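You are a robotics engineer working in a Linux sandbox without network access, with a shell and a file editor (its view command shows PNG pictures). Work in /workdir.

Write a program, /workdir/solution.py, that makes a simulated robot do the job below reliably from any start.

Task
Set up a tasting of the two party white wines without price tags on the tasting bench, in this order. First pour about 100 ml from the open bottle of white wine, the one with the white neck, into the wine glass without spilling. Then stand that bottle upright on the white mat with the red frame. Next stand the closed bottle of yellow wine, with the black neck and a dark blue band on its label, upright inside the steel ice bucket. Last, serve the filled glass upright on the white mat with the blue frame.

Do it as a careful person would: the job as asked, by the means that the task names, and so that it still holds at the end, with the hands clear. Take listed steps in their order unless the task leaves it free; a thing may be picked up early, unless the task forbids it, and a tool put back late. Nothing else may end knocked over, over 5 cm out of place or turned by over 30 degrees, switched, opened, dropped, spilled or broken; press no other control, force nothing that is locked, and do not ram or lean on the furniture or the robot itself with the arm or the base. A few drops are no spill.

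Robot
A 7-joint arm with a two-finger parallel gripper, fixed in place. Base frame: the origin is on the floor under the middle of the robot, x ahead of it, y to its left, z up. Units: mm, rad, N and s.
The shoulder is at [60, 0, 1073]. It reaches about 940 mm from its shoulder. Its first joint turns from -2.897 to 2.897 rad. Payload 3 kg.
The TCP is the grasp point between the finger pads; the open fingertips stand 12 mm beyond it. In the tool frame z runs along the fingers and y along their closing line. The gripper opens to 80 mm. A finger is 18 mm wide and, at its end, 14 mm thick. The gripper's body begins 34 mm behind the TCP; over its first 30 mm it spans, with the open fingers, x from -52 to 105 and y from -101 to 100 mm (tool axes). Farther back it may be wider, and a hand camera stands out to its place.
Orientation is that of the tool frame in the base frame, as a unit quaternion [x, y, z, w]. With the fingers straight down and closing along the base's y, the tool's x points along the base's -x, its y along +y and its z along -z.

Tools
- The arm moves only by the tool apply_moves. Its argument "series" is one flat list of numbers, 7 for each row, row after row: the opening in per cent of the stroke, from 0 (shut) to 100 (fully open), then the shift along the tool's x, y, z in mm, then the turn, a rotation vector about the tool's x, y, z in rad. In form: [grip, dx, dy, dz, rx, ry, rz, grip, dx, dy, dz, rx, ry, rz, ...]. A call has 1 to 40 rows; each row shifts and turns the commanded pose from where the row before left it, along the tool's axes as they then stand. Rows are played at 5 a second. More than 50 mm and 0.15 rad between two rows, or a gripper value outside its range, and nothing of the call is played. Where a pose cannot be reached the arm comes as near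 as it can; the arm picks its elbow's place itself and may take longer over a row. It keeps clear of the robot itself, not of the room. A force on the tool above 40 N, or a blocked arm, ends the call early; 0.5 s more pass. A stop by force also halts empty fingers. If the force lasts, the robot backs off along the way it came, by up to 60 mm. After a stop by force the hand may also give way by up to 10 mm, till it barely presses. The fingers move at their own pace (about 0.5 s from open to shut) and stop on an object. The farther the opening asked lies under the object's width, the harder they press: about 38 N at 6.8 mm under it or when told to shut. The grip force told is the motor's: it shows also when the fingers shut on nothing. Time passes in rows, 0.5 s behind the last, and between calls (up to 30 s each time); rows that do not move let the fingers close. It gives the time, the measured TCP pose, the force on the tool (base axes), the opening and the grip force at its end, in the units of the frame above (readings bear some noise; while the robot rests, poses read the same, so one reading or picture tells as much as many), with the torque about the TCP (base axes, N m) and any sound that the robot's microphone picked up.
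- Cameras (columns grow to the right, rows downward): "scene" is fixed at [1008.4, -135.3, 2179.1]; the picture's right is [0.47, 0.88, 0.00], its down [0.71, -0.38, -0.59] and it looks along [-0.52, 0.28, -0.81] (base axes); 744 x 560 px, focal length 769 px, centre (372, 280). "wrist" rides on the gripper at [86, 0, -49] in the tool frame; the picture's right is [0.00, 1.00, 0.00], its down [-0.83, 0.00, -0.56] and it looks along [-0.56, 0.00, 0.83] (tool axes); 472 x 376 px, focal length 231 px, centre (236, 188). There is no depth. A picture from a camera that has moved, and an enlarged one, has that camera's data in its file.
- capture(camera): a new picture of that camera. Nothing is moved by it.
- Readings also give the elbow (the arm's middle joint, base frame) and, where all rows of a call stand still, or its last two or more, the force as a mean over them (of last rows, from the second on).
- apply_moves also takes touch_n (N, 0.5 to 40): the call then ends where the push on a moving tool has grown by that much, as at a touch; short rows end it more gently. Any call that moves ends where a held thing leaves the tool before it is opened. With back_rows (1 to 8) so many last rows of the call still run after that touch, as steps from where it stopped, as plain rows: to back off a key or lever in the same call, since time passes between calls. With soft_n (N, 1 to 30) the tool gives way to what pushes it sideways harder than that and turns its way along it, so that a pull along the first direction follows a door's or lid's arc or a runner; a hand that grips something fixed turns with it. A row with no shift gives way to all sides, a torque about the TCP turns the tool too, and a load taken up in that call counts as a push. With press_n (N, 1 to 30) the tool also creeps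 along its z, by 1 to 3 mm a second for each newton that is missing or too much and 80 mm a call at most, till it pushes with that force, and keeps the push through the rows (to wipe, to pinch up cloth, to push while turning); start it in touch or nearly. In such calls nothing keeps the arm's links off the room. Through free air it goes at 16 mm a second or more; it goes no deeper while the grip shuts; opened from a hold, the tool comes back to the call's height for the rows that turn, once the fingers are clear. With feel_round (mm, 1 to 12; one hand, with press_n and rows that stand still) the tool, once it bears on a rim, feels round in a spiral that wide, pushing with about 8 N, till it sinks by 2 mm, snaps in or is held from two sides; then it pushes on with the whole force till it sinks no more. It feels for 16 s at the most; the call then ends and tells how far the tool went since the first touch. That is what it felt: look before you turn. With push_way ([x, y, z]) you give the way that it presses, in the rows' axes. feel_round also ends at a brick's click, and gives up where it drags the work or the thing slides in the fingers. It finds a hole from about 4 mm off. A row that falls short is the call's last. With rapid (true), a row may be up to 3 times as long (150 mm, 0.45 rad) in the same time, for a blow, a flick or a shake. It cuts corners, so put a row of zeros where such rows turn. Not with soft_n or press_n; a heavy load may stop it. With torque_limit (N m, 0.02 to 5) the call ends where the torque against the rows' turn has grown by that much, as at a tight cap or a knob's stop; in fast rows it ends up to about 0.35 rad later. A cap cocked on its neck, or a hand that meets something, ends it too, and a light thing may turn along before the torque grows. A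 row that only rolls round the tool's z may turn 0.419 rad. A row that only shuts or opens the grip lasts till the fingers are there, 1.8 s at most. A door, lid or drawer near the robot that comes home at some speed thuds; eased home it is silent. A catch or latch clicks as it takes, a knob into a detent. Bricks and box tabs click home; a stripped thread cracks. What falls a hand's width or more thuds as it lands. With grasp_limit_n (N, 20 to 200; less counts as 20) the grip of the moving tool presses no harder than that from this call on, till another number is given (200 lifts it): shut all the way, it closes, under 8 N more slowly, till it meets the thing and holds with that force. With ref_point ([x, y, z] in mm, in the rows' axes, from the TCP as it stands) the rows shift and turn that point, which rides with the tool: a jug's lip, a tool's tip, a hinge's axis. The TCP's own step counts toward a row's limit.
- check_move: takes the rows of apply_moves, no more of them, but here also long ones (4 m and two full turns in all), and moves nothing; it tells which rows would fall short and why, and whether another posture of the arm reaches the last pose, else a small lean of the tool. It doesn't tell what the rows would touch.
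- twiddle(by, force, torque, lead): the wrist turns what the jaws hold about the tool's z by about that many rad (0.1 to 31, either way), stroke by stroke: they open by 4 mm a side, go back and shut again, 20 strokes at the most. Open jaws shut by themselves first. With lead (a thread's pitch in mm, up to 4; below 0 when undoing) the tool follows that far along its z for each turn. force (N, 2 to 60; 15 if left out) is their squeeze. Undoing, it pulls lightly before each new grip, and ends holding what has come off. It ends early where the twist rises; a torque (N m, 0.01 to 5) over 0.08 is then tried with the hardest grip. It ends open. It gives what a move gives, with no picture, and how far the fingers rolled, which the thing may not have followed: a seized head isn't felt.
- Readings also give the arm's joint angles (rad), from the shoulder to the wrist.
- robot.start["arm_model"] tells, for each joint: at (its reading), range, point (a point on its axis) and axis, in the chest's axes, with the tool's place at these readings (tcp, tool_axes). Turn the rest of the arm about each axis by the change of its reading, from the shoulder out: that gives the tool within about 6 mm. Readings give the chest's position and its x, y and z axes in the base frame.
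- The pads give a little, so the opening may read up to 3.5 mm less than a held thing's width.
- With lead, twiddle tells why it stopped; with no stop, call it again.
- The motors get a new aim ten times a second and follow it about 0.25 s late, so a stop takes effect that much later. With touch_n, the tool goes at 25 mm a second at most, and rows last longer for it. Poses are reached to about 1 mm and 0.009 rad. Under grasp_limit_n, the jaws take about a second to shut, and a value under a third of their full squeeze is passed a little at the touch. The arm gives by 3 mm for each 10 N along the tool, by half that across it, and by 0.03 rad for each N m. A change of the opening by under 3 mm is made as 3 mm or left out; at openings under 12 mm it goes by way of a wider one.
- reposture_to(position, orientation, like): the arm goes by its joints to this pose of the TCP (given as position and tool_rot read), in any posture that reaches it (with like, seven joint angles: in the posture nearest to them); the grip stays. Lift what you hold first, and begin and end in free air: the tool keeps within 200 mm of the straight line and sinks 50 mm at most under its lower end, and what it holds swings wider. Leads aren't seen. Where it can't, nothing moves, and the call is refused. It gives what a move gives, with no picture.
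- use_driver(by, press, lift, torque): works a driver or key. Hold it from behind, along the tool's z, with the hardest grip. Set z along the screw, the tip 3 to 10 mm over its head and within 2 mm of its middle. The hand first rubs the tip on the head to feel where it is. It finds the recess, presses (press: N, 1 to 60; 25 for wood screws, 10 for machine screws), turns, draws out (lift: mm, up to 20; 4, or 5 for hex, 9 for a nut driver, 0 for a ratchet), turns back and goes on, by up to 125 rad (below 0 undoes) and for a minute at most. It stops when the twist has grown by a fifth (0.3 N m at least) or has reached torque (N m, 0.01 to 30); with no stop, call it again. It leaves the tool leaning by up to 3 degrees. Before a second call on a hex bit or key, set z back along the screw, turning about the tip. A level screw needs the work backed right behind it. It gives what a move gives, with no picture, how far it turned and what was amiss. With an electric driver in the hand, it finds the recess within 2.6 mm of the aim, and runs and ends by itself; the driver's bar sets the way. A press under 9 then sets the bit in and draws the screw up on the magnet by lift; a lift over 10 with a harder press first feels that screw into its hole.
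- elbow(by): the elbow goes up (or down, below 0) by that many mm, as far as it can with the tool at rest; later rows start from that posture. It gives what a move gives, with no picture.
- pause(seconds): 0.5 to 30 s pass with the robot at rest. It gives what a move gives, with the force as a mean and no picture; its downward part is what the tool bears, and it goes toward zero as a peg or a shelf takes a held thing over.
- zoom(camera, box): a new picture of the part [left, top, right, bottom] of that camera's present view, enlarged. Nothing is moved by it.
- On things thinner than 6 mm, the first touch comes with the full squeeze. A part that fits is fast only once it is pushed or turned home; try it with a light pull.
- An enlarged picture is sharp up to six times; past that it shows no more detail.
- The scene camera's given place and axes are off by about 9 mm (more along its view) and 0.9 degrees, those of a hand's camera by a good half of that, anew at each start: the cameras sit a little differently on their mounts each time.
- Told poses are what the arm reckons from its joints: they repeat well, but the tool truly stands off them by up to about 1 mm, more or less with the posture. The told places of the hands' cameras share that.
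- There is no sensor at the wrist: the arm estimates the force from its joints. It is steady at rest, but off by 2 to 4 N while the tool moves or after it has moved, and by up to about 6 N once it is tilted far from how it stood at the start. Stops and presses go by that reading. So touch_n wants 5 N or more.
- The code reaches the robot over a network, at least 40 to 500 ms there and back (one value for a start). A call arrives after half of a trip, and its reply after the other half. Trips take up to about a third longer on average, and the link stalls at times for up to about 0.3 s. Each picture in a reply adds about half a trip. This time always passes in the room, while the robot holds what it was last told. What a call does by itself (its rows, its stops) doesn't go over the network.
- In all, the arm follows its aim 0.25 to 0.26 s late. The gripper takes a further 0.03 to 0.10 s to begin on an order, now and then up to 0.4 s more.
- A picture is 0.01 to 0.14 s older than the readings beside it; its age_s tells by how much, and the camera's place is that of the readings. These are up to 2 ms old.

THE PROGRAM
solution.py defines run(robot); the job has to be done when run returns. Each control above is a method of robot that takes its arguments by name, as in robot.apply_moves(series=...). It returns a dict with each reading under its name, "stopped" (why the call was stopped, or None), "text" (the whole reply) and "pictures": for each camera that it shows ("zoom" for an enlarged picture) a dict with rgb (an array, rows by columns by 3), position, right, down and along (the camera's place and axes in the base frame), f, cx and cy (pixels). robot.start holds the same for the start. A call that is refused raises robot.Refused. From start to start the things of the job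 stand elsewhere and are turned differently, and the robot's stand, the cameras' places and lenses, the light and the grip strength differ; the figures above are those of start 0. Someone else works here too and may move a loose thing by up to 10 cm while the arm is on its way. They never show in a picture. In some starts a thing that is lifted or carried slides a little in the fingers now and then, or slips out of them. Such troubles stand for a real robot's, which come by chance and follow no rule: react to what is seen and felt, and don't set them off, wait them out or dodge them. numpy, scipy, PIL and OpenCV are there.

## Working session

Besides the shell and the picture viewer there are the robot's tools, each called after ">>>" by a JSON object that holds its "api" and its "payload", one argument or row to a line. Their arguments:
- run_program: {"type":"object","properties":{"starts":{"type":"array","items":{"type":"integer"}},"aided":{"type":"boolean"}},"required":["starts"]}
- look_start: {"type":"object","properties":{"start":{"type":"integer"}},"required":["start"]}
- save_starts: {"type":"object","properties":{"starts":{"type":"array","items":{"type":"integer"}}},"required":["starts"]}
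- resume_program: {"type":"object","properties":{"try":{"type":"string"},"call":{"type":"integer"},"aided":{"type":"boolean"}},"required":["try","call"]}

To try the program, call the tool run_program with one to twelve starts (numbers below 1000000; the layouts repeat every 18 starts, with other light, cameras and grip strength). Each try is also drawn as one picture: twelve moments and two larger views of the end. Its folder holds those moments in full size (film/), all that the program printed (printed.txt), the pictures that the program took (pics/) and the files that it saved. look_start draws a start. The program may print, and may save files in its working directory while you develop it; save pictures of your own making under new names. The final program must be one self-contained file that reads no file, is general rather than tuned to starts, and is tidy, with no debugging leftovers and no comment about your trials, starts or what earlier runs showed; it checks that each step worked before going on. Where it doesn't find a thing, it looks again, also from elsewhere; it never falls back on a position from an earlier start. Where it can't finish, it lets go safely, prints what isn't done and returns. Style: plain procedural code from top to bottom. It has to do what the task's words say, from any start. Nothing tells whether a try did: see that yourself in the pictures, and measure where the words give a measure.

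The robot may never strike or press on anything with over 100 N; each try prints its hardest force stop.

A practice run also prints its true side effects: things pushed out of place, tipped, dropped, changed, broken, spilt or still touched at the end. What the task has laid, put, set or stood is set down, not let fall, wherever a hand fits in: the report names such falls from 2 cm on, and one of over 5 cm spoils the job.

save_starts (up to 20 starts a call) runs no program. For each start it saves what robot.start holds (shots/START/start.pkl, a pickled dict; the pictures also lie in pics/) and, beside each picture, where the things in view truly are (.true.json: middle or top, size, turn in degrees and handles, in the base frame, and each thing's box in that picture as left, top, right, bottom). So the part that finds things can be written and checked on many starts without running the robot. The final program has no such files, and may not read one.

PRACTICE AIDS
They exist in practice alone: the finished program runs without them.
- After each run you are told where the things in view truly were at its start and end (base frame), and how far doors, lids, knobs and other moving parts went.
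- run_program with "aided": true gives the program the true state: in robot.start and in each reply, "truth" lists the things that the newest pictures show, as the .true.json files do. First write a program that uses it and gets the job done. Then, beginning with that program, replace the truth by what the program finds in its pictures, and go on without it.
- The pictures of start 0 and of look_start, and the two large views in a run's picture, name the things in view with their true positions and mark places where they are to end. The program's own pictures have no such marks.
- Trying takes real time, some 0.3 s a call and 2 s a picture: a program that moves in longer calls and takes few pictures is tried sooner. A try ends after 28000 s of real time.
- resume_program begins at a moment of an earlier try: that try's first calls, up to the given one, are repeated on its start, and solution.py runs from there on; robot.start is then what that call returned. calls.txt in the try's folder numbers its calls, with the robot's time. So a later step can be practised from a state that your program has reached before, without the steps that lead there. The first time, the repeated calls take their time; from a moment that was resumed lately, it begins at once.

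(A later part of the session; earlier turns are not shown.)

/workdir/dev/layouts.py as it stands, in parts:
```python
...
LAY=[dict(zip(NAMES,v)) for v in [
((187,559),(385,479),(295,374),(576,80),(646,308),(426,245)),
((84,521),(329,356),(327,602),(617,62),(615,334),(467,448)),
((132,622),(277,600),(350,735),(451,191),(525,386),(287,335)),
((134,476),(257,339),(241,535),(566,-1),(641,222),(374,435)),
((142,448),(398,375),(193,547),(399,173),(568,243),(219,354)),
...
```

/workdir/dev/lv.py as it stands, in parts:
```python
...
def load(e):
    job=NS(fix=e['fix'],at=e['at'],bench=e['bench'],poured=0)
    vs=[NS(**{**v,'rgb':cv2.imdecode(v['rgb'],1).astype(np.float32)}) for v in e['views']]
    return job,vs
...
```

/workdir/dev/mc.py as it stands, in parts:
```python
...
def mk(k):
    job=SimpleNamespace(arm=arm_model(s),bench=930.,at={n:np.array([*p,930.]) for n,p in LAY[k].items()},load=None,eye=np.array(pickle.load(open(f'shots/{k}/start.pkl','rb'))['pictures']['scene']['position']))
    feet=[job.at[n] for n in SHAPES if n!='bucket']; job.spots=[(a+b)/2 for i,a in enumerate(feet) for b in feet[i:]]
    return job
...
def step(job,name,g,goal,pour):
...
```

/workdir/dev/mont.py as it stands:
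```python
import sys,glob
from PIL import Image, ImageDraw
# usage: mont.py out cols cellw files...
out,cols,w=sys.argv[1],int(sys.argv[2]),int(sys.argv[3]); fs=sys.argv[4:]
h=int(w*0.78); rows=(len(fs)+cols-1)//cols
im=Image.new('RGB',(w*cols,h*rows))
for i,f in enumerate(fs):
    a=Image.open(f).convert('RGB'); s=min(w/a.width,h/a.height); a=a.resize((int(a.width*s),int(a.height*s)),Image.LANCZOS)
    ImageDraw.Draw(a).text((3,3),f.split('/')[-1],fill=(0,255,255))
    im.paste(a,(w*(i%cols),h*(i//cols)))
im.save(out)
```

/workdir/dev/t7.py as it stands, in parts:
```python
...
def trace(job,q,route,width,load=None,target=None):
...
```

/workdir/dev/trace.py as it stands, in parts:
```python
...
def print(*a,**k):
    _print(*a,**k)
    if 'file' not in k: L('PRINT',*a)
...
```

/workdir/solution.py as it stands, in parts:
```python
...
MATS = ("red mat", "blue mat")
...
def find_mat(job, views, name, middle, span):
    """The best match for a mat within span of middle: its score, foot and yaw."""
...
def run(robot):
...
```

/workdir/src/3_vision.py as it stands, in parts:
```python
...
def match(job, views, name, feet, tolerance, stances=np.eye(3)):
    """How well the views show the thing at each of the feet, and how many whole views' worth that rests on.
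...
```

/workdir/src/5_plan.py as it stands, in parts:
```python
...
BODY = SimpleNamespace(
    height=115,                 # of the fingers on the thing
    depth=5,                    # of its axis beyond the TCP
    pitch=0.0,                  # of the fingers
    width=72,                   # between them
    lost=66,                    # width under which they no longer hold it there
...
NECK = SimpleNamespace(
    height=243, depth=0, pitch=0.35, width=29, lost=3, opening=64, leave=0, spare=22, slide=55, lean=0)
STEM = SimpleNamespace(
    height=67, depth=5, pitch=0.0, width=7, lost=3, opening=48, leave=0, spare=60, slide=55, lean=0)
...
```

View /workdir/runs/047_start146/film.png

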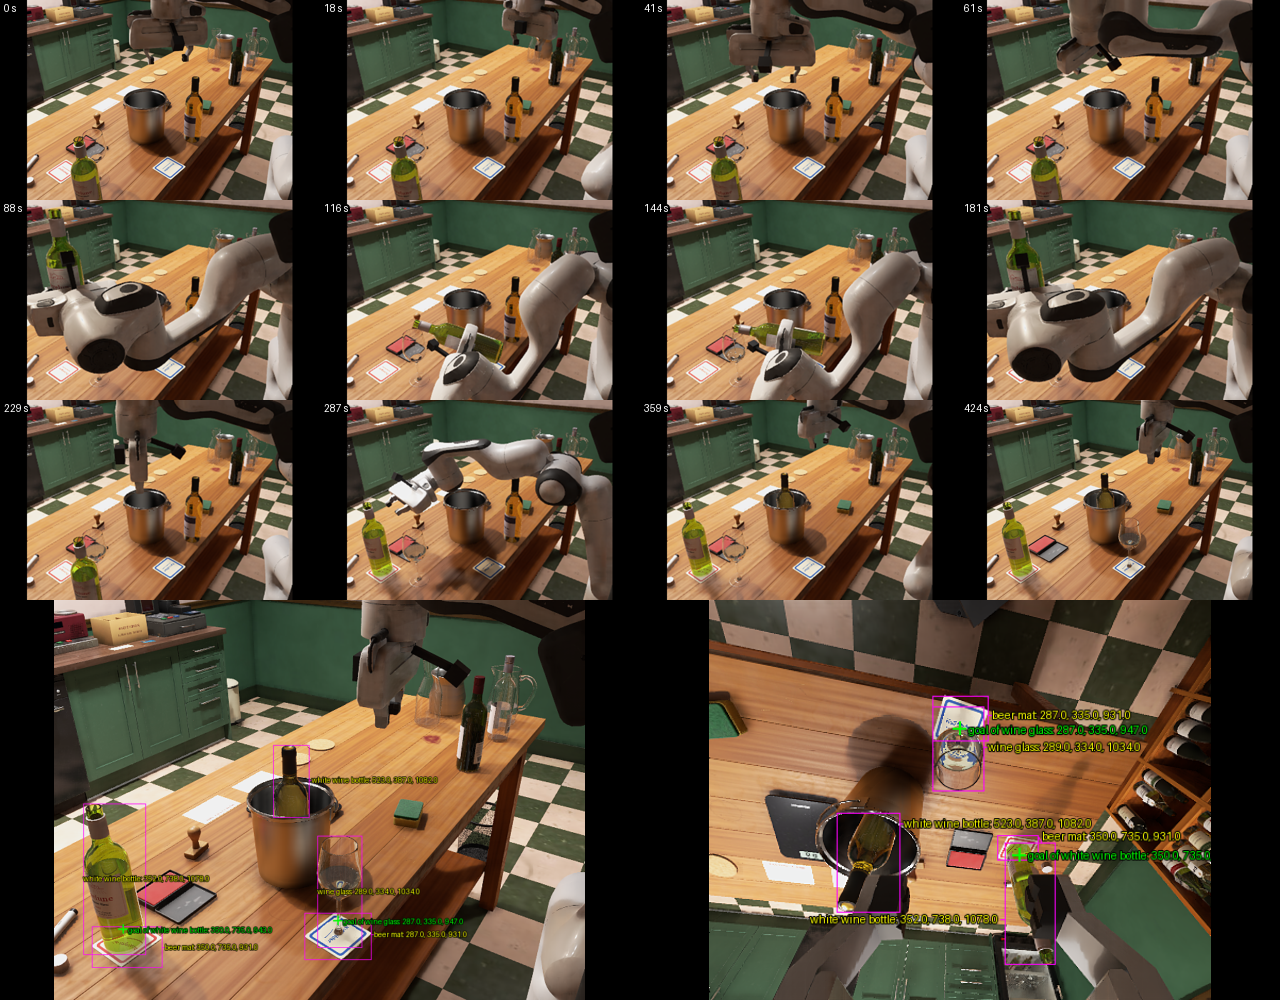

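```bash
cd /workdir && cp pics/a.png pics/lv146.png; ls runs/047_start146/pics/*.png | sed -n 3,30p | xargs -n1 basename | tr '\n' ' '; python dev/mont.py pics/a.png 6 260 $(ls runs/047_start146/pics/*.png | sed -n 4,30p)
```

```text
001_wrist.png 002_scene.png 003_zoom.png 004_zoom.png 008_wrist.png 009_zoom.png 010_zoom.png 013_wrist.png 015_zoom.png 016_zoom.png 019_wrist.png 020_zoom.png 022_zoom.png 024_wrist.png 025_zoom.png 026_zoom.png 030_wrist.png 031_zoom.png 032_zoom.png 037_wrist.png 038_zoom.png 039_zoom.png 045_wrist.png 046_zoom.png 047_zoom.png 048_scene.png 049_zoom.png 050_zoom.png 
```

View /workdir/pics/a.png

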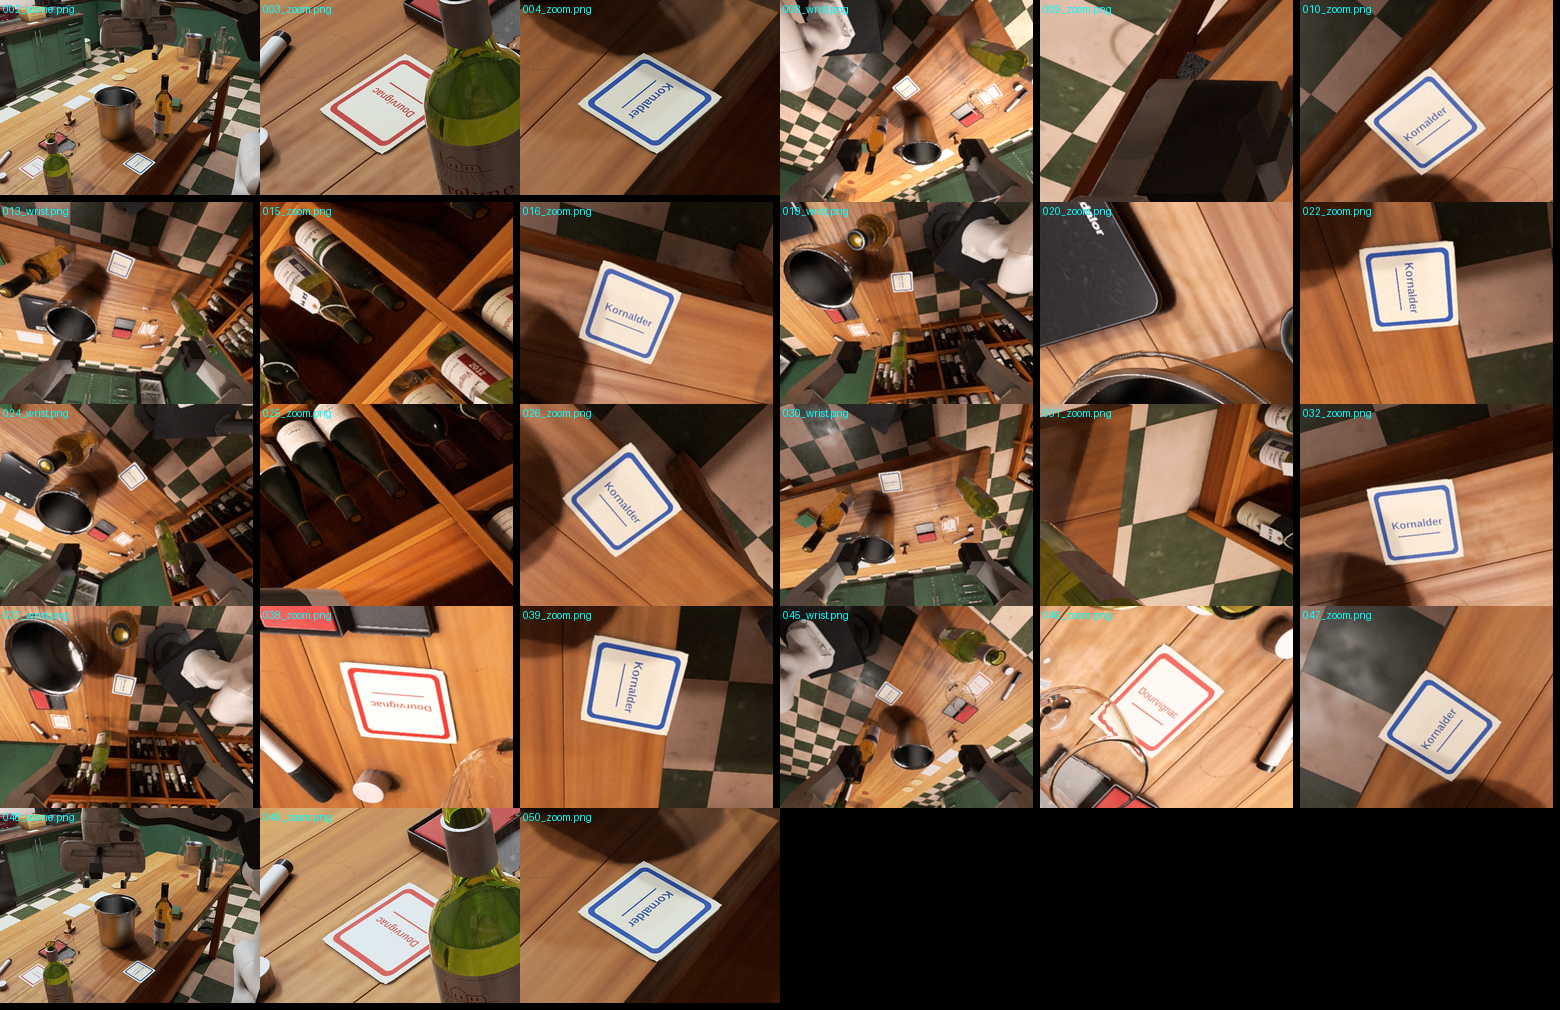

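View /workdir/pics/lv146.png

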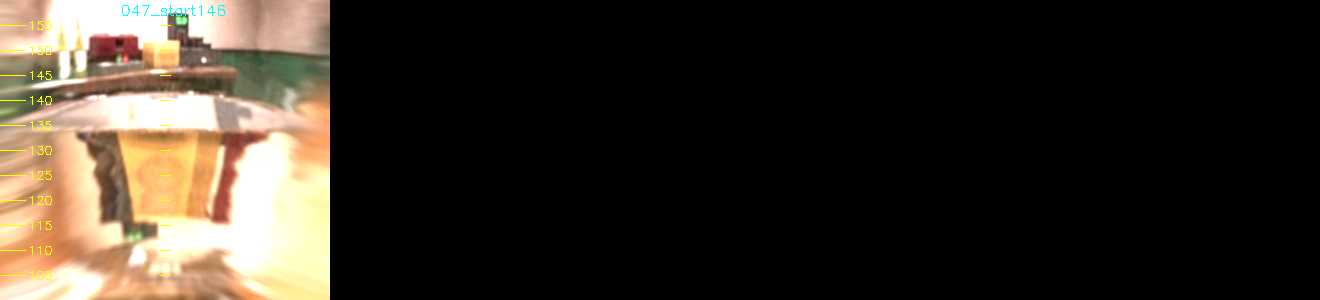

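```bash
cd /workdir && cat > dev/mw.py <<'EOF'
"""wide-view mat search on the surveys of final runs: rank of the true place"""
import sys,json,glob,cv2,numpy as np,re
from types import SimpleNamespace as NS
from multiprocessing import Pool
exec(open('solution.py').read())
TRUE={}
for s in range(18):
    T=[t for c in ('scene','wrist') for t in json.load(open(f'shots/{s}/pics/000_{c}.true.json'))]
    TRUE[s]=T
def view(p,cam):
    j=json.load(open(p))
    return NS(p=p,camera=cam,rgb=cv2.imread(p[:-4]+'png')[...,::-1].astype(np.float32),origin=np.array(j['position']),axes=np.column_stack([j['right'],j['down'],j['along']]),f=j['f'],centre=np.array([j['cx'],j['cy']])-.5,balls=np.array([[0,0,0,1.]]),owners=np.array(['robot']))
def one(run):
    job=NS(fix={'wrist':np.zeros(6),'scene':np.zeros(6)},at={},bench=930.,poured=0)
    s=int(run.split('start')[1]); mats=[np.array(t['centre'],float) for t in TRUE[s%18] if t['name']=='beer mat']
    calls=[l.split()[3] for l in open(f'runs/{run}/calls.txt')]
    W=[f'runs/{run}/pics/002_scene.json']+[p for p in sorted(glob.glob(f'runs/{run}/pics/*_wrist.json')) if int(p.split('/')[-1][:3])<50][2:]
    out=[]
    for p in W:
        n=int(p.split('/')[-1][:3]); 
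        if 'wrist' in p and not glob.glob(f'runs/{run}/pics/{n+1:03d}_zoom.json')+glob.glob(f'runs/{run}/pics/{n+2:03d}_zoom.json'): continue
        v=view(p,'scene' if 'scene' in p else 'wrist'); r=''
        for name in MATS:
            sc,foot,_=find_mat(job,[v],name,np.array([60+370*np.cos(.4),370*np.sin(.4),930]),750)
            d=min(np.linalg.norm(foot[:2]-m[:2]) for m in mats)
            r+='%s%.2f%s '%(name[0],sc,' ' if d<35 else '!')
        out.append(r)
    return run+' '+'| '.join(out)
if __name__=='__main__':
    for r in Pool(4).imap(one,sys.argv[1:]): print(r,flush=True)
EOF
head -c 400 shots/2/pics/000_scene.true.json; echo; time python dev/mw.py $(ls runs | grep -E '^(026|028|047)_')
```

```text
{"time_s": 0.0, "things": [{"name": "white wine bottle", "centre": [132.0, 622.0, 1076.0], "size": [75.0, 75.0, 293.0], "yaw": -115.0, "tilt": 0, "foot_top_z": [930.0, 1223.0], "box": [412, 134, 457, 256]}, {"name": "wine glass", "centre": [277.0, 600.0, 1032.0], "size": [81.0, 79.0, 205.0], "yaw": -26.0, "tilt": 0, "foot_top_z": [930.0, 1135.0], "handles": [[277.0, 600.0, 988.0]], "box": [457, 21multiprocessing.pool.RemoteTraceback: 
"""
Traceback (most recent call last):
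  File "/workdir/dev/mw.py", line 15, in one
    s=int(run.split('start')[1]); mats=[np.array(t['centre'],float) for t in TRUE[s%18] if t['name']=='beer mat']
                                                                                           ~^^^^^^^^
TypeError: string indices must be integers, not 'str'
"""

The above exception was the direct cause of the following exception:

Traceback (most recent call last):
  File "/workdir/dev/mw.py", line 30, in <module>
    for r in Pool(4).imap(one,sys.argv[1:]): print(r,flush=True)
             ~~~~~~~~~~~~^^^^^^^^^^^^^^^^^^
TypeError: string indices must be integers, not 'str'

real	0m0.394s
user	0m0.536s
sys	0m0.059s
```

```bash
cd /workdir && sed -i "s/_{c}.true.json'))\]/_{c}.true.json'))['things']]/" dev/mw.py; time python dev/mw.py $(ls runs | grep -E '^(026|028|047)_')
```

```text
026_start112 r0.91! b0.92  | r0.44! b0.62  | r0.24! b0.84  | r0.29  b0.79  
026_start113 r0.65! b0.62! | r0.33  b0.62  | r0.25! b0.86  | r0.44! b0.94  
026_start114 r0.77  b0.50! | r0.70  b0.38  | r0.62  b0.59  | r0.70  b0.82  
026_start115 r0.84  b0.79  | r0.44  b0.26  | r0.27! b0.40  | r0.24! b0.52  
026_start116 r0.93  b0.82  | r0.46  b0.67  | r0.64  b0.92  | r0.84  b0.89  
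026_start117 r0.89  b0.94  | r0.74  b0.98  | r0.83  b0.98  | r0.93  b0.98  
026_start118 r0.94  b0.75  | r0.28  b0.37  | r0.34! b0.57  | r0.34  b0.71  
026_start119 r0.82  b0.97  | r0.53  b0.29  | r0.35! b0.76  | r0.26! b0.88  
026_start120 r0.93  b0.90  | r0.63  b0.77  | r0.80  b0.96  | r0.75  b0.98  
026_start121 r0.95  b0.52  | r0.94  b0.86  | r0.94  b0.94  | r0.76  b0.97  
026_start122 r0.93  b0.91  | r0.72  b0.42  | r0.70  b0.60  | r0.59  b0.63  
026_start123 r0.85  b0.90  | r0.45  b0.78  | r0.43! b0.86  | r0.74  b0.91  
028_start124 r0.93  b0.94  | r0.85  b0.85  | r0.68  b0.93  | r0.80  b0.94  
028_start125 r0.94  b0.99  | r0.47  b0.91  | r0.51  b0.98  | r0.62  b0.94  
028_start126 r0.92  b0.90  | r0.83  b0.84  | r0.83  b0.83  | r0.85  b0.85  
028_start127 r0.97  b0.97  | r0.83  b0.58  | r0.93  b0.77  | r0.76  b0.88  
028_start128 r0.97  b0.94  | r0.65  b0.97  | r0.64  b0.96  | r0.88  b0.96  
028_start129 r0.96  b0.97  | r0.50  b0.71  | r0.71  b0.71  | r0.59  b0.95  
028_start130 r0.93  b0.84  | r0.53  b0.59  | r0.33  b0.67  | r0.54  b0.70  
028_start131 r0.94  b0.47  | r0.38  b0.74  | r0.61  b0.88  | r0.46  b0.97  
028_start132 r0.87  b0.88  | r0.75  b0.51  | r0.66  b0.67  | r0.49  b0.87  
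028_start133 r0.98  b0.95  | r0.87  b0.91  | r0.93  b0.96  | r0.93  b0.96  
028_start134 r0.92  b0.96  | r0.40! b0.78  | r0.35! b0.87  | r0.34! b0.88  
028_start135 r0.95  b0.94  | r0.34  b0.41  | r0.34  b0.66  | r0.24! b0.70  
047_start134 r0.92  b0.96  | r0.66  b0.91  | r0.90  b0.91  | r0.92  b0.92  
047_start136 r0.93  b0.93  | r0.37  b0.43  | r0.30  b0.75  | r0.31  b0.85  | r0.75  b0.83  
047_start137 r0.54! b0.98  | r0.38  b0.21  | r0.27! b0.74  | r0.24! b0.84  
047_start138 r0.94  b0.97  | r0.30  b0.45  | r0.28! b0.80  | r0.28! b0.85  
047_start139 r0.91  b0.65  | r0.66  b0.44  | r0.46  b0.78  | r0.27! b0.88  
047_start140 r0.82  b0.60  | r0.59  b0.55  | r0.34  b0.84  | r0.31  b0.91  
047_start141 r0.95  b0.54  | r0.60  b0.99  | r0.60  b0.98  | r0.91  b0.98  
047_start142 r0.81  b0.55  | r0.27  b0.37  | r0.31! b0.82  | r0.21! b0.86  
047_start143 r0.85  b0.96  | r0.69  b0.86  | r0.64  b0.92  | r0.75  b0.91  
047_start144 r0.84  b0.70  | r0.64  b0.33  | r0.58  b0.53  | r0.32! b0.63  
047_start145 r0.94  b0.96  | r0.62  b0.33  | r0.54  b0.52  | r0.24  b0.68  
047_start146 r0.49  b0.75  | r0.30  b0.29  | r0.29! b0.68  | r0.24! b0.59  | r0.35! b0.66  | r0.48! b0.55  | r0.24  b0.57  | r0.28  b0.48  
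real	1m42.537s
user	3m16.075s
sys	0m1.787s
```

```bash
cd /workdir && python - <<'EOF'
L=[l.split() for l in open('runs/047_start134/calls.txt')]
import itertools
n=0
s=''
for k,g in itertools.groupby(L,key=lambda l:l[3]):
    g=list(g); s+='%s:%d%s '%(g[0][0],len(g),k[0])
print(s[900:1900])
EOF
ls runs/047_start134/pics | sed -n '1p;$p'; cat runs/047_start134/pics/200_zoom.json
```

```text
6:1a 317:5z 322:1a 323:5z 328:1a 329:5z 334:1a 335:5z 340:1a 341:5z 346:1a 347:1p 348:6a 354:2r 356:4z 360:1r 361:2a 363:5z 368:1a 369:5z 374:4a 378:1z 379:1a 380:4z 384:1a 385:3z 388:1a 389:4z 393:1a 394:1p 395:6a 401:2r 403:4z 407:1r 408:2a 410:4z 414:1a 415:4z 419:4a 423:1z 424:1a 425:3z 428:1a 429:2z 431:1a 432:3z 435:1a 436:1p 437:6a 443:2r 445:4z 
000_scene.json
495_zoom.pngcat: runs/047_start134/pics/200_zoom.json: No such file or directory
```

```bash
cd /workdir && python - <<'EOF'
L=[l.split() for l in open('runs/047_start134/calls.txt')]
import itertools,glob,json
s=''
for k,g in itertools.groupby(L,key=lambda l:l[3]):
    g=list(g); s+='%s:%d%s '%(g[0][0],len(g),k[0])
print(s[480:900])
Z=sorted(glob.glob('runs/047_start134/pics/*_zoom.json'))
zc=[l[0] for l in L if l[3]=='zoom']
print(len(Z),len(zc))
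m=dict(zip(zc,Z)); json.dump(m,open('/tmp/m134.json','w'))
EOF
```

```text
5:1a 166:1p 167:6a 173:1r 174:1a 175:2z 177:2r 179:1a 180:7z 187:1a 188:7z 195:4a 199:1z 200:1a 201:5z 206:1a 207:5z 212:1a 213:5z 218:1a 219:5z 224:1a 225:5z 230:1a 231:5z 236:2a 238:4z 242:1a 243:4z 247:1a 248:4z 252:1a 253:4z 257:1a 258:4z 262:1a 263:1p 264:6a 270:1r 271:1a 272:2z 274:1r 275:2z 277:1r 278:2z 280:1r 281:2z 283:1a 284:2z 286:2r 288:2z 290:1r 291:2z 293:2r 295:1a 296:7z 303:1a 304:7z 311:4a 315:1z 31
256 256
```

```bash
cd /workdir && python dev/mont.py pics/a.png 5 300 $(python -c "
import json; m=json.load(open('/tmp/m134.json'))
print(m['199'],*[m[str(k)] for k in (*range(201,206),*range(207,212),*range(213,218),*range(219,223))])")
```

```text
Traceback (most recent call last):
  File "/workdir/dev/mont.py", line 8, in <module>
    a=Image.open(f).convert('RGB'); s=min(w/a.width,h/a.height); a=a.resize((int(a.width*s),int(a.height*s)),Image.LANCZOS)
      ~~~~~~~~~~^^^
PIL.UnidentifiedImageError: cannot identify image file 'runs/047_start134/pics/227_zoom.json'
```

View /workdir/pics/a.png

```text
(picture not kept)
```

```bash
cd /workdir && python dev/mont.py pics/a.png 5 260 $(python -c "
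import json; m=json.load(open('/tmp/m134.json'))
print(*[m[str(k)][:-4]+'png' for k in (*range(201,206),*range(207,212),*range(213,218))])")
```

```text
(no output)
```

View /workdir/pics/a.png

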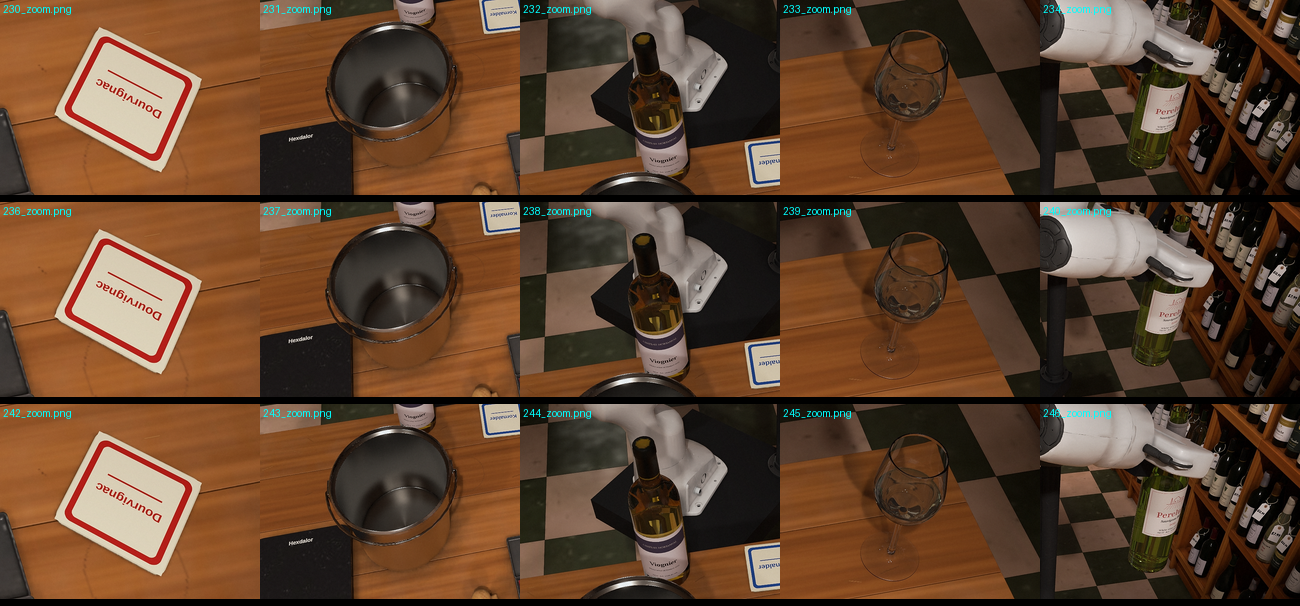

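```bash
cd /workdir && ls -t dev | head -40; grep -l "perturb\|rng" dev/*.py
```

```text
mw.py
lv3.py
resume_tail.py
final_v3.py
rp.py
sq.py
probe.py
final_v2.py
trace.py
lv5.py
r026.txt
lv4.py
lv2.py
final_v1.py
ml.py
mls.py
gr.py
mv.sh
lv.py
st.py
ov.py
names.py
mc.py
h1.py
sm.sh
t5.py
vw.py
p9.py
t10.py
t9.py
t6.py
t7.py
t8.py
p8.py
p7.py
t4.py
t2.py
t3.py
cal35.pkl
cal34.pkl
dev/base.py
dev/k1.py
dev/mc.py
dev/t6.py
dev/trace.py
```

```bash
cd /workdir && cat dev/mc.py
```

```text
import sys,glob,pickle,time
exec(''.join(open(f).read() for f in sorted(glob.glob('src/[1-6]_*.py'))))
exec(open('dev/layouts.py').read())
s=pickle.load(open('shots/0/start.pkl','rb'))
def mk(k):
    job=SimpleNamespace(arm=arm_model(s),bench=930.,at={n:np.array([*p,930.]) for n,p in LAY[k].items()},load=None,eye=np.array(pickle.load(open(f'shots/{k}/start.pkl','rb'))['pictures']['scene']['position']))
    feet=[job.at[n] for n in SHAPES if n!='bucket']; job.spots=[(a+b)/2 for i,a in enumerate(feet) for b in feet[i:]]
    return job
R={'open bottle':38,'closed bottle':38,'glass':40,'bucket':100,'red mat':55,'blue mat':55}
def step(job,name,g,goal,pour):
    load=held(name,g); out=''
    for _ in range(3):
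        try: plan,stage=choose(job,load,goal,pour)
        except Trouble: return out+'FAIL'
        if stage is None: break
        job.at[name]=stage; out+='S%.0f,'%plan.total
    out+='%.0f'%plan.total
    if pour:
        l=plan_pour(job,plan.q,plan.route[-1],load)
        c=plan_place(job,l.q,l.route[-1],load,spot_for(job,goal),goal).cost
        if c>TIGHT:
            spots=[job.at[name],*free_spots(job,name)]; cs=[plan_place(job,l.q,l.route[-1],load,sp).cost for sp in spots]
            out+='p%.0f'%min(cs); job.at[name]=spots[int(np.argmin(cs))]
            out+='N'+step(job,name,NECK,goal,False)
    job.at[name]=job.at[goal]
    return out
for seed in range(int(sys.argv[1]),int(sys.argv[2])):
    rng=np.random.default_rng(seed); k=seed%18; job=mk(k); t=time.time()
    name=['open bottle','closed bottle','glass','glass','open bottle','bucket','red mat','blue mat'][rng.integers(8)]
    for _ in range(99):
        p=job.at[name]+heading(rng.uniform(0,6.283))*rng.uniform(40,100)
        if all(np.linalg.norm(p-f)>R[name]+R[n]+15 for n,f in job.at.items() if n!=name): break
    d=p-job.at[name]; job.at[name]=p
    near=min((np.linalg.norm(p-f)-R[name]-R[n],n) for n,f in job.at.items() if n!=name)
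    out=[step(job,*a) for a in (('open bottle',BODY,'red mat',True),('closed bottle',NECK,'bucket',False),('glass',STEM,'blue mat',False))]
    print(seed,k,name,d[:2].round(),'r%.0f'%polar(p)[0],'gap %.0f %s'%near,'|',' | '.join(out),'%.0fs'%(time.time()-t),flush=True)
```

```bash
cd /workdir && cat > dev/mc2.py <<'EOF'
"""nominal layouts with small noise: costs of each step"""
import sys
src=open('dev/mc.py').read().split('for seed in range')[0]; exec(src)
from multiprocessing import Pool
def one(a):
    k,seed=a; rng=np.random.default_rng(seed); job=mk(k)
    if seed:
        for n in job.at: job.at[n]=job.at[n]+np.append(rng.normal(0,2.5,2),0)
    out=[]
    for a in (('open bottle',BODY,'red mat',True),('closed bottle',NECK,'bucket',False),('glass',STEM,'blue mat',False)):
        out.append(step(job,*a)); 
        if seed: job.at[a[0]]=job.at[a[0]]+np.append(rng.normal(0,3,2),0)
    return k,' '.join(out)
ks=[int(x) for x in sys.argv[2:]] or range(18); N=int(sys.argv[1])
res=Pool(4).map(one,[(k,s) for k in ks for s in range(N)])
for k in ks: print(k,' | '.join(r for kk,r in res if kk==k))
EOF
time python dev/mc2.py 5
```

```text
0 3 2 S4,2 | 3 2 S5,2 | 3 2 S5,2 | 3 2 S4,2 | 3 2 S5,2
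1 3 2 2 | 3 2 2 | 3 2 2 | 3 2 2 | 3 2 2
2 7p0N3 1 1 | 7p0N3 1 1 | 7p0N3 1 1 | 7p0N3 1 1 | 7p0N2 1 1
3 3 1 2 | 3 1 2 | 3 1 2 | 2 1 2 | 3 1 2
4 3 1 2 | 3 1 2 | 3 1 2 | 3 1 2 | 3 1 2
5 4 1 1 | 4 1 1 | 4 1 1 | 4 1 1 | 4 1 1
6 3 2 1 | 3 2 1 | 3 2 1 | 3 2 1 | 3 2 1
7 3 1 4 | 3 1 5 | 3 1 5 | 3 1 FAIL | 3 1 FAIL
8 8p0N3 1 1 | 8p0N3 1 1 | 8p0N3 1 1 | 8p0N3 1 1 | 8p0N3 1 1
9 3 1 1 | 3 1 1 | 3 1 1 | 3 1 1 | 3 1 1
10 3 1 3 | 3 1 3 | 3 1 2 | 3 1 3 | 3 1 3
11 3 1 1 | 3 1 1 | 3 1 1 | 3 1 1 | 3 1 1
12 3 1 1 | 3 1 1 | 3 1 1 | 3 1 1 | 3 1 1
13 3 1 2 | 3 1 2 | 3 1 2 | 3 1 2 | 3 1 2
14 5 1 1 | 5 1 1 | 6 1 1 | 5 1 1 | 4 1 1
15 4 1 1 | 4 1 1 | 3 1 1 | 4 1 1 | 4 1 1
16 3 1 1 | 3 1 1 | 3 1 1 | 3 1 1 | 3 1 1
17 9p1N1 1 1 | 8p1N1 1 1 | 8p1N1 1 1 | 8p1N1 1 1 | 8p1N1 1 1
real	3m4.085s
user	5m54.170s
sys	0m0.113s
```

```bash
cd /workdir && cat > dev/cp.py <<'EOF'
import itertools,sys,glob,json
run=sys.argv[1]
L=[l.split() for l in open(f'runs/{run}/calls.txt')]
Z=sorted(glob.glob(f'runs/{run}/pics/*_zoom.png')); m=dict(zip([int(l[0]) for l in L if l[3]=='zoom'],Z))
if len(sys.argv)==2:
    print(' '.join('%s:%d%s'%(g[0][0],len(g),k[0]) for k,g in ((k,list(g)) for k,g in itertools.groupby(L,key=lambda l:l[3]))))
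else: print(*[m[k] for k in range(int(sys.argv[2]),int(sys.argv[3])+1) if k in m])
EOF
python dev/cp.py 047_start139 | cut -c600-; python -c "
exec(open('dev/layouts.py').read()); print(LAY[13]); print(LAY[7])"
```

```text
z 220:2a 222:3z 225:1a 226:3z 229:1a 230:4z 234:1a 235:1p 236:6a 242:2r 244:4z 248:1r 249:2z 251:1r 252:6z 258:1r 259:2a 261:3z 264:1a 265:4z 269:4a 273:1z 274:1a 275:2z 277:1a 278:2z 280:1a 281:2z 283:1a 284:1p 285:6a 291:2r 293:4z
{'open bottle': (81, 571), 'glass': (426, 493), 'red mat': (352, 636), 'closed bottle': (607, 91), 'bucket': (573, 319), 'blue mat': (378, 280)}
{'open bottle': (73, 573), 'glass': (425, 435), 'red mat': (214, 643), 'closed bottle': (397, 167), 'bucket': (532, 330), 'blue mat': (315, 390)}
```

```bash
cd /workdir && python dev/cp.py 047_start139 | cut -c1-640; python dev/mont.py pics/a.png 6 250 $(python dev/cp.py 047_start139 205 257)
```

```text
1:2c 3:2z 5:2r 7:1c 8:2z 10:2r 12:1c 13:2z 15:2r 17:1c 18:2z 20:1c 21:9z 30:1r 31:2a 33:10z 43:1a 44:9z 53:4a 57:1z 58:1a 59:6z 65:1a 66:4z 70:1a 71:4z 75:1a 76:1z 77:1a 78:5p 83:1z 84:1a 85:4p 89:1z 90:1a 91:5p 96:1z 97:1a 98:4p 102:1z 103:1a 104:4p 108:1z 109:1a 110:4p 114:1z 115:1a 116:4p 120:1z 121:1a 122:3p 125:1z 126:1a 127:4p 131:1z 132:1a 133:3p 136:1z 137:1a 138:4p 142:1z 143:1p 144:1z 145:1p 146:2z 148:1a 149:1p 150:1z 151:2a 153:5z 158:1a 159:6z 165:1a 166:7z 173:1a 174:1p 175:6a 181:2r 183:4z 187:2r 189:1a 190:5z 195:1a 196:5z 201:4a 205:1z 206:1a 207:3z 210:1a 211:3z 214:1a 215:5z 220:2a 222:3z 225:1a 226:3z 229:1a 230:
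```

View /workdir/pics/a.png

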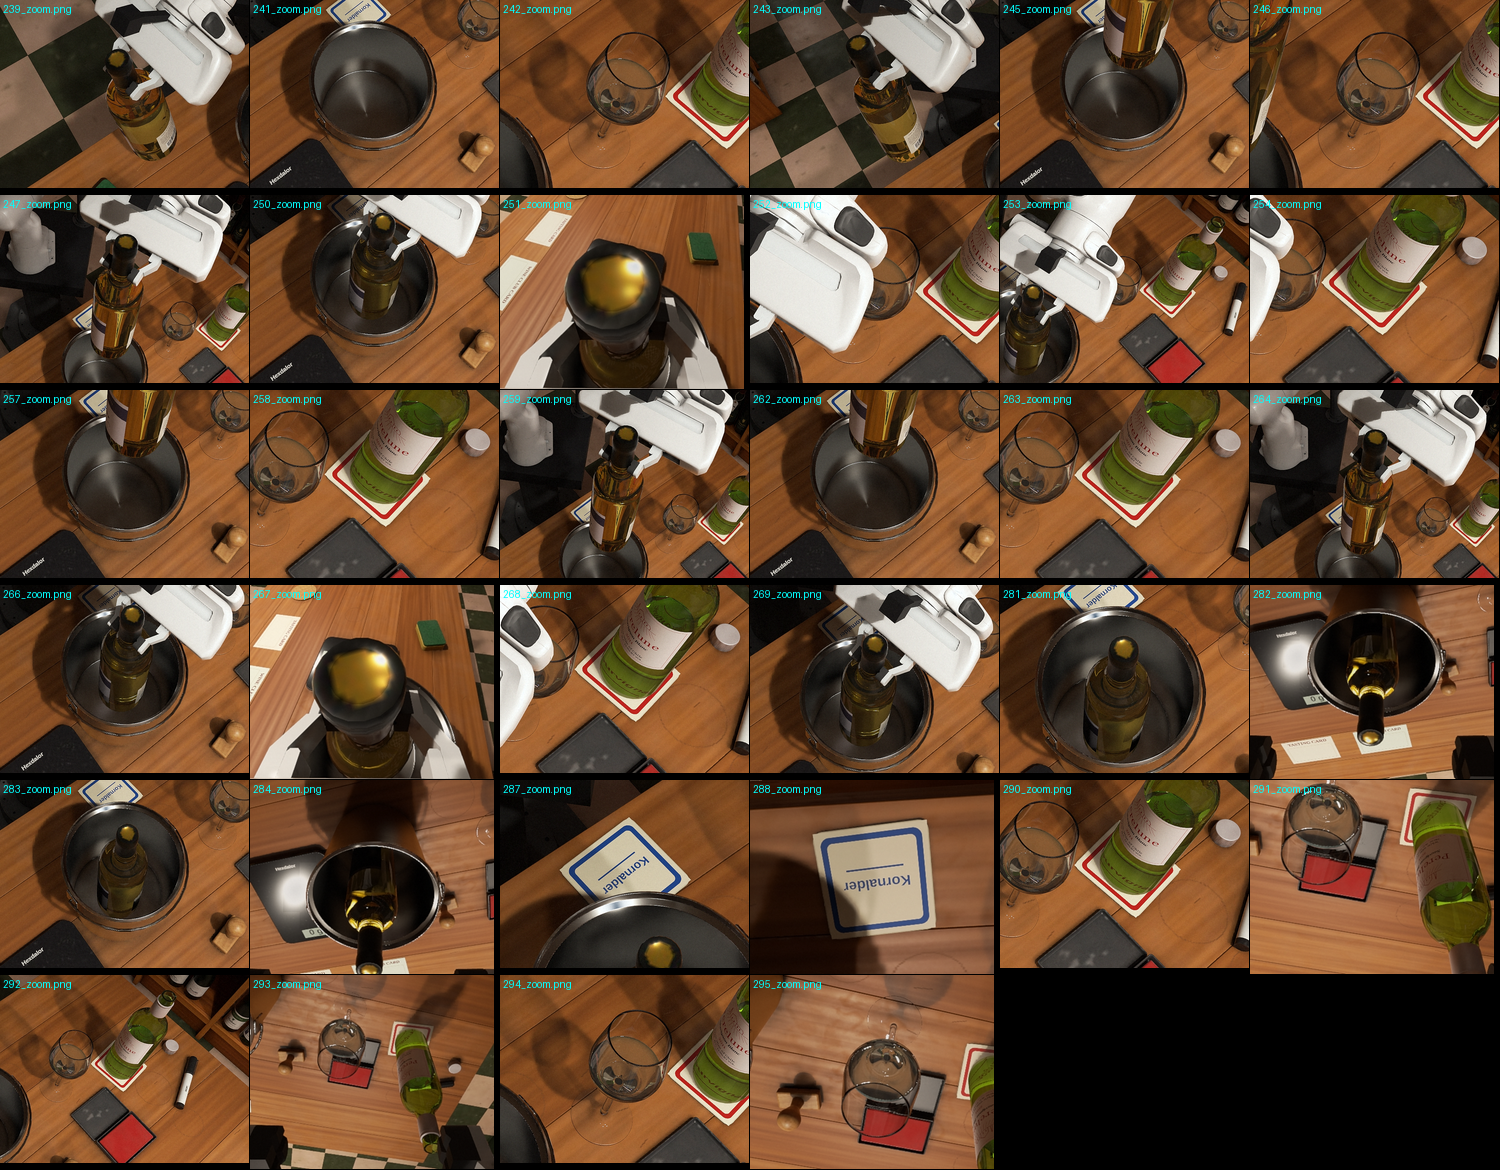

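```bash
cd /workdir && ls runs/*/trace.txt | cut -d/ -f2 | cut -c1-3 | uniq -c | tr '\n' ' '; python - <<'EOF'
import glob,re,numpy as np,collections
T=collections.defaultdict(list);F=[]
for p in sorted(glob.glob('runs/02[1-7]_*/trace.txt')):
    for l in open(p):
        m=re.match(r'\s+judge (.*) call (\d+) (\w*) (\S+) \[(.*?)\] err \[(.*?)\]',l)
        if m and m[4]!='None':
            e=np.linalg.norm([float(x) for x in m[6].split()])
            if e<5: T[m[1],m[3]].append(float(m[4]))
            elif float(m[4])>.3: F.append((p[5:-10],m[2],m[1],m[3],m[4],round(e)))
print()
for k,v in sorted(T.items()): print(k,len(v),np.percentile(v,[0,2,10,25,50,90]).round(2))
for f in F: print(*f)
EOF
```

```text
      1 012       1 013       1 014       1 016       4 017      12 018       8 019      12 020      10 021       8 025       6 027       3 029 
('blue mat', 's') 69 [0.51 0.58 0.61 0.74 0.79 0.82]
('blue mat', 'sw') 74 [0.58 0.59 0.66 0.73 0.78 0.81]
('bucket', 's') 160 [0.51 0.54 0.55 0.6  0.65 0.71]
('bucket', 'sw') 277 [0.45 0.5  0.56 0.6  0.64 0.71]
('bucket', 'w') 1 [0.73 0.73 0.73 0.73 0.73 0.73]
('closed bottle', 's') 177 [0.58 0.79 0.84 0.92 0.94 1.  ]
('closed bottle', 'sw') 192 [0.47 0.7  0.77 0.83 0.87 0.94]
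('glass', 's') 268 [0.5  0.67 0.78 0.83 0.87 0.92]
('glass', 'sw') 202 [0.46 0.62 0.69 0.74 0.81 0.89]
('glass', 'w') 2 [0.81 0.81 0.82 0.83 0.84 0.87]
('open bottle', 'sw') 144 [0.58 0.59 0.64 0.7  0.77 0.87]
('red mat', 's') 75 [0.57 0.7  0.71 0.74 0.78 0.81]
('red mat', 'sw') 108 [0.39 0.58 0.68 0.71 0.75 0.79]
021_start75 46 bucket sw 0.57 5
021_start76 225 glass s 0.37 118
021_start78 57 bucket s 0.69 5
021_start78 163 bucket s 0.68 5
021_start78 203 bucket s 0.68 5
021_start86 59 glass s 0.34 82
025_start49 163 bucket sw 0.60 6
025_start75 46 bucket sw 0.61 5
027_start103 26 closed bottle s 0.75 7
027_start103 36 bucket sw 0.59 6
027_start103 40 closed bottle sw 0.71 8
027_start103 47 bucket sw 0.63 5
027_start103 51 closed bottle sw 0.57 7
027_start103 59 bucket s 0.73 6
027_start103 60 closed bottle s 0.90 7
027_start103 65 bucket sw 0.69 5
027_start103 66 closed bottle s 0.91 7
027_start103 70 bucket s 0.73 6
027_start103 71 closed bottle s 0.91 7
027_start103 156 bucket s 0.74 6
027_start103 157 closed bottle s 0.90 7
027_start103 163 bucket sw 0.68 6
027_start103 164 closed bottle s 0.91 7
027_start103 169 bucket s 0.72 6
027_start103 170 closed bottle s 0.91 7
027_start103 194 bucket sw 0.62 6
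027_start103 196 closed bottle sw 0.71 6
027_start103 206 closed bottle sw 0.80 6
027_start103 218 bucket s 0.72 6
027_start103 223 bucket sw 0.68 5
027_start117 184 glass s 0.31 124
```

```bash
cd /workdir && python dev/cp.py 047_start146 | cut -c380-760
```

```text
 150:1z 151:1a 152:4p 156:1z 157:1p 158:1z 159:1p 160:1z 161:1p 162:2z 164:1a 165:1p 166:1z 167:2a 169:3z 172:1a 173:19z 192:2a 194:25z 219:1a 220:25z 245:1a 246:8z 254:1a 255:1p 256:6a 262:2r 264:2z 266:1r 267:2z 269:1r 270:2z 272:1r 273:2z 275:1r 276:2z 278:1r 279:2z 281:1r 282:2z 284:2r 286:1a 287:8z 295:1a 296:12z 308:4a 312:1z 313:1a 314:6z 320:1a 321:5z 326:1a 327:5z 332:1
```

```bash
cd /workdir && python dev/mont.py pics/a.png 7 215 $(python dev/cp.py 047_start146 169 218)
```

```text
(no output)
```

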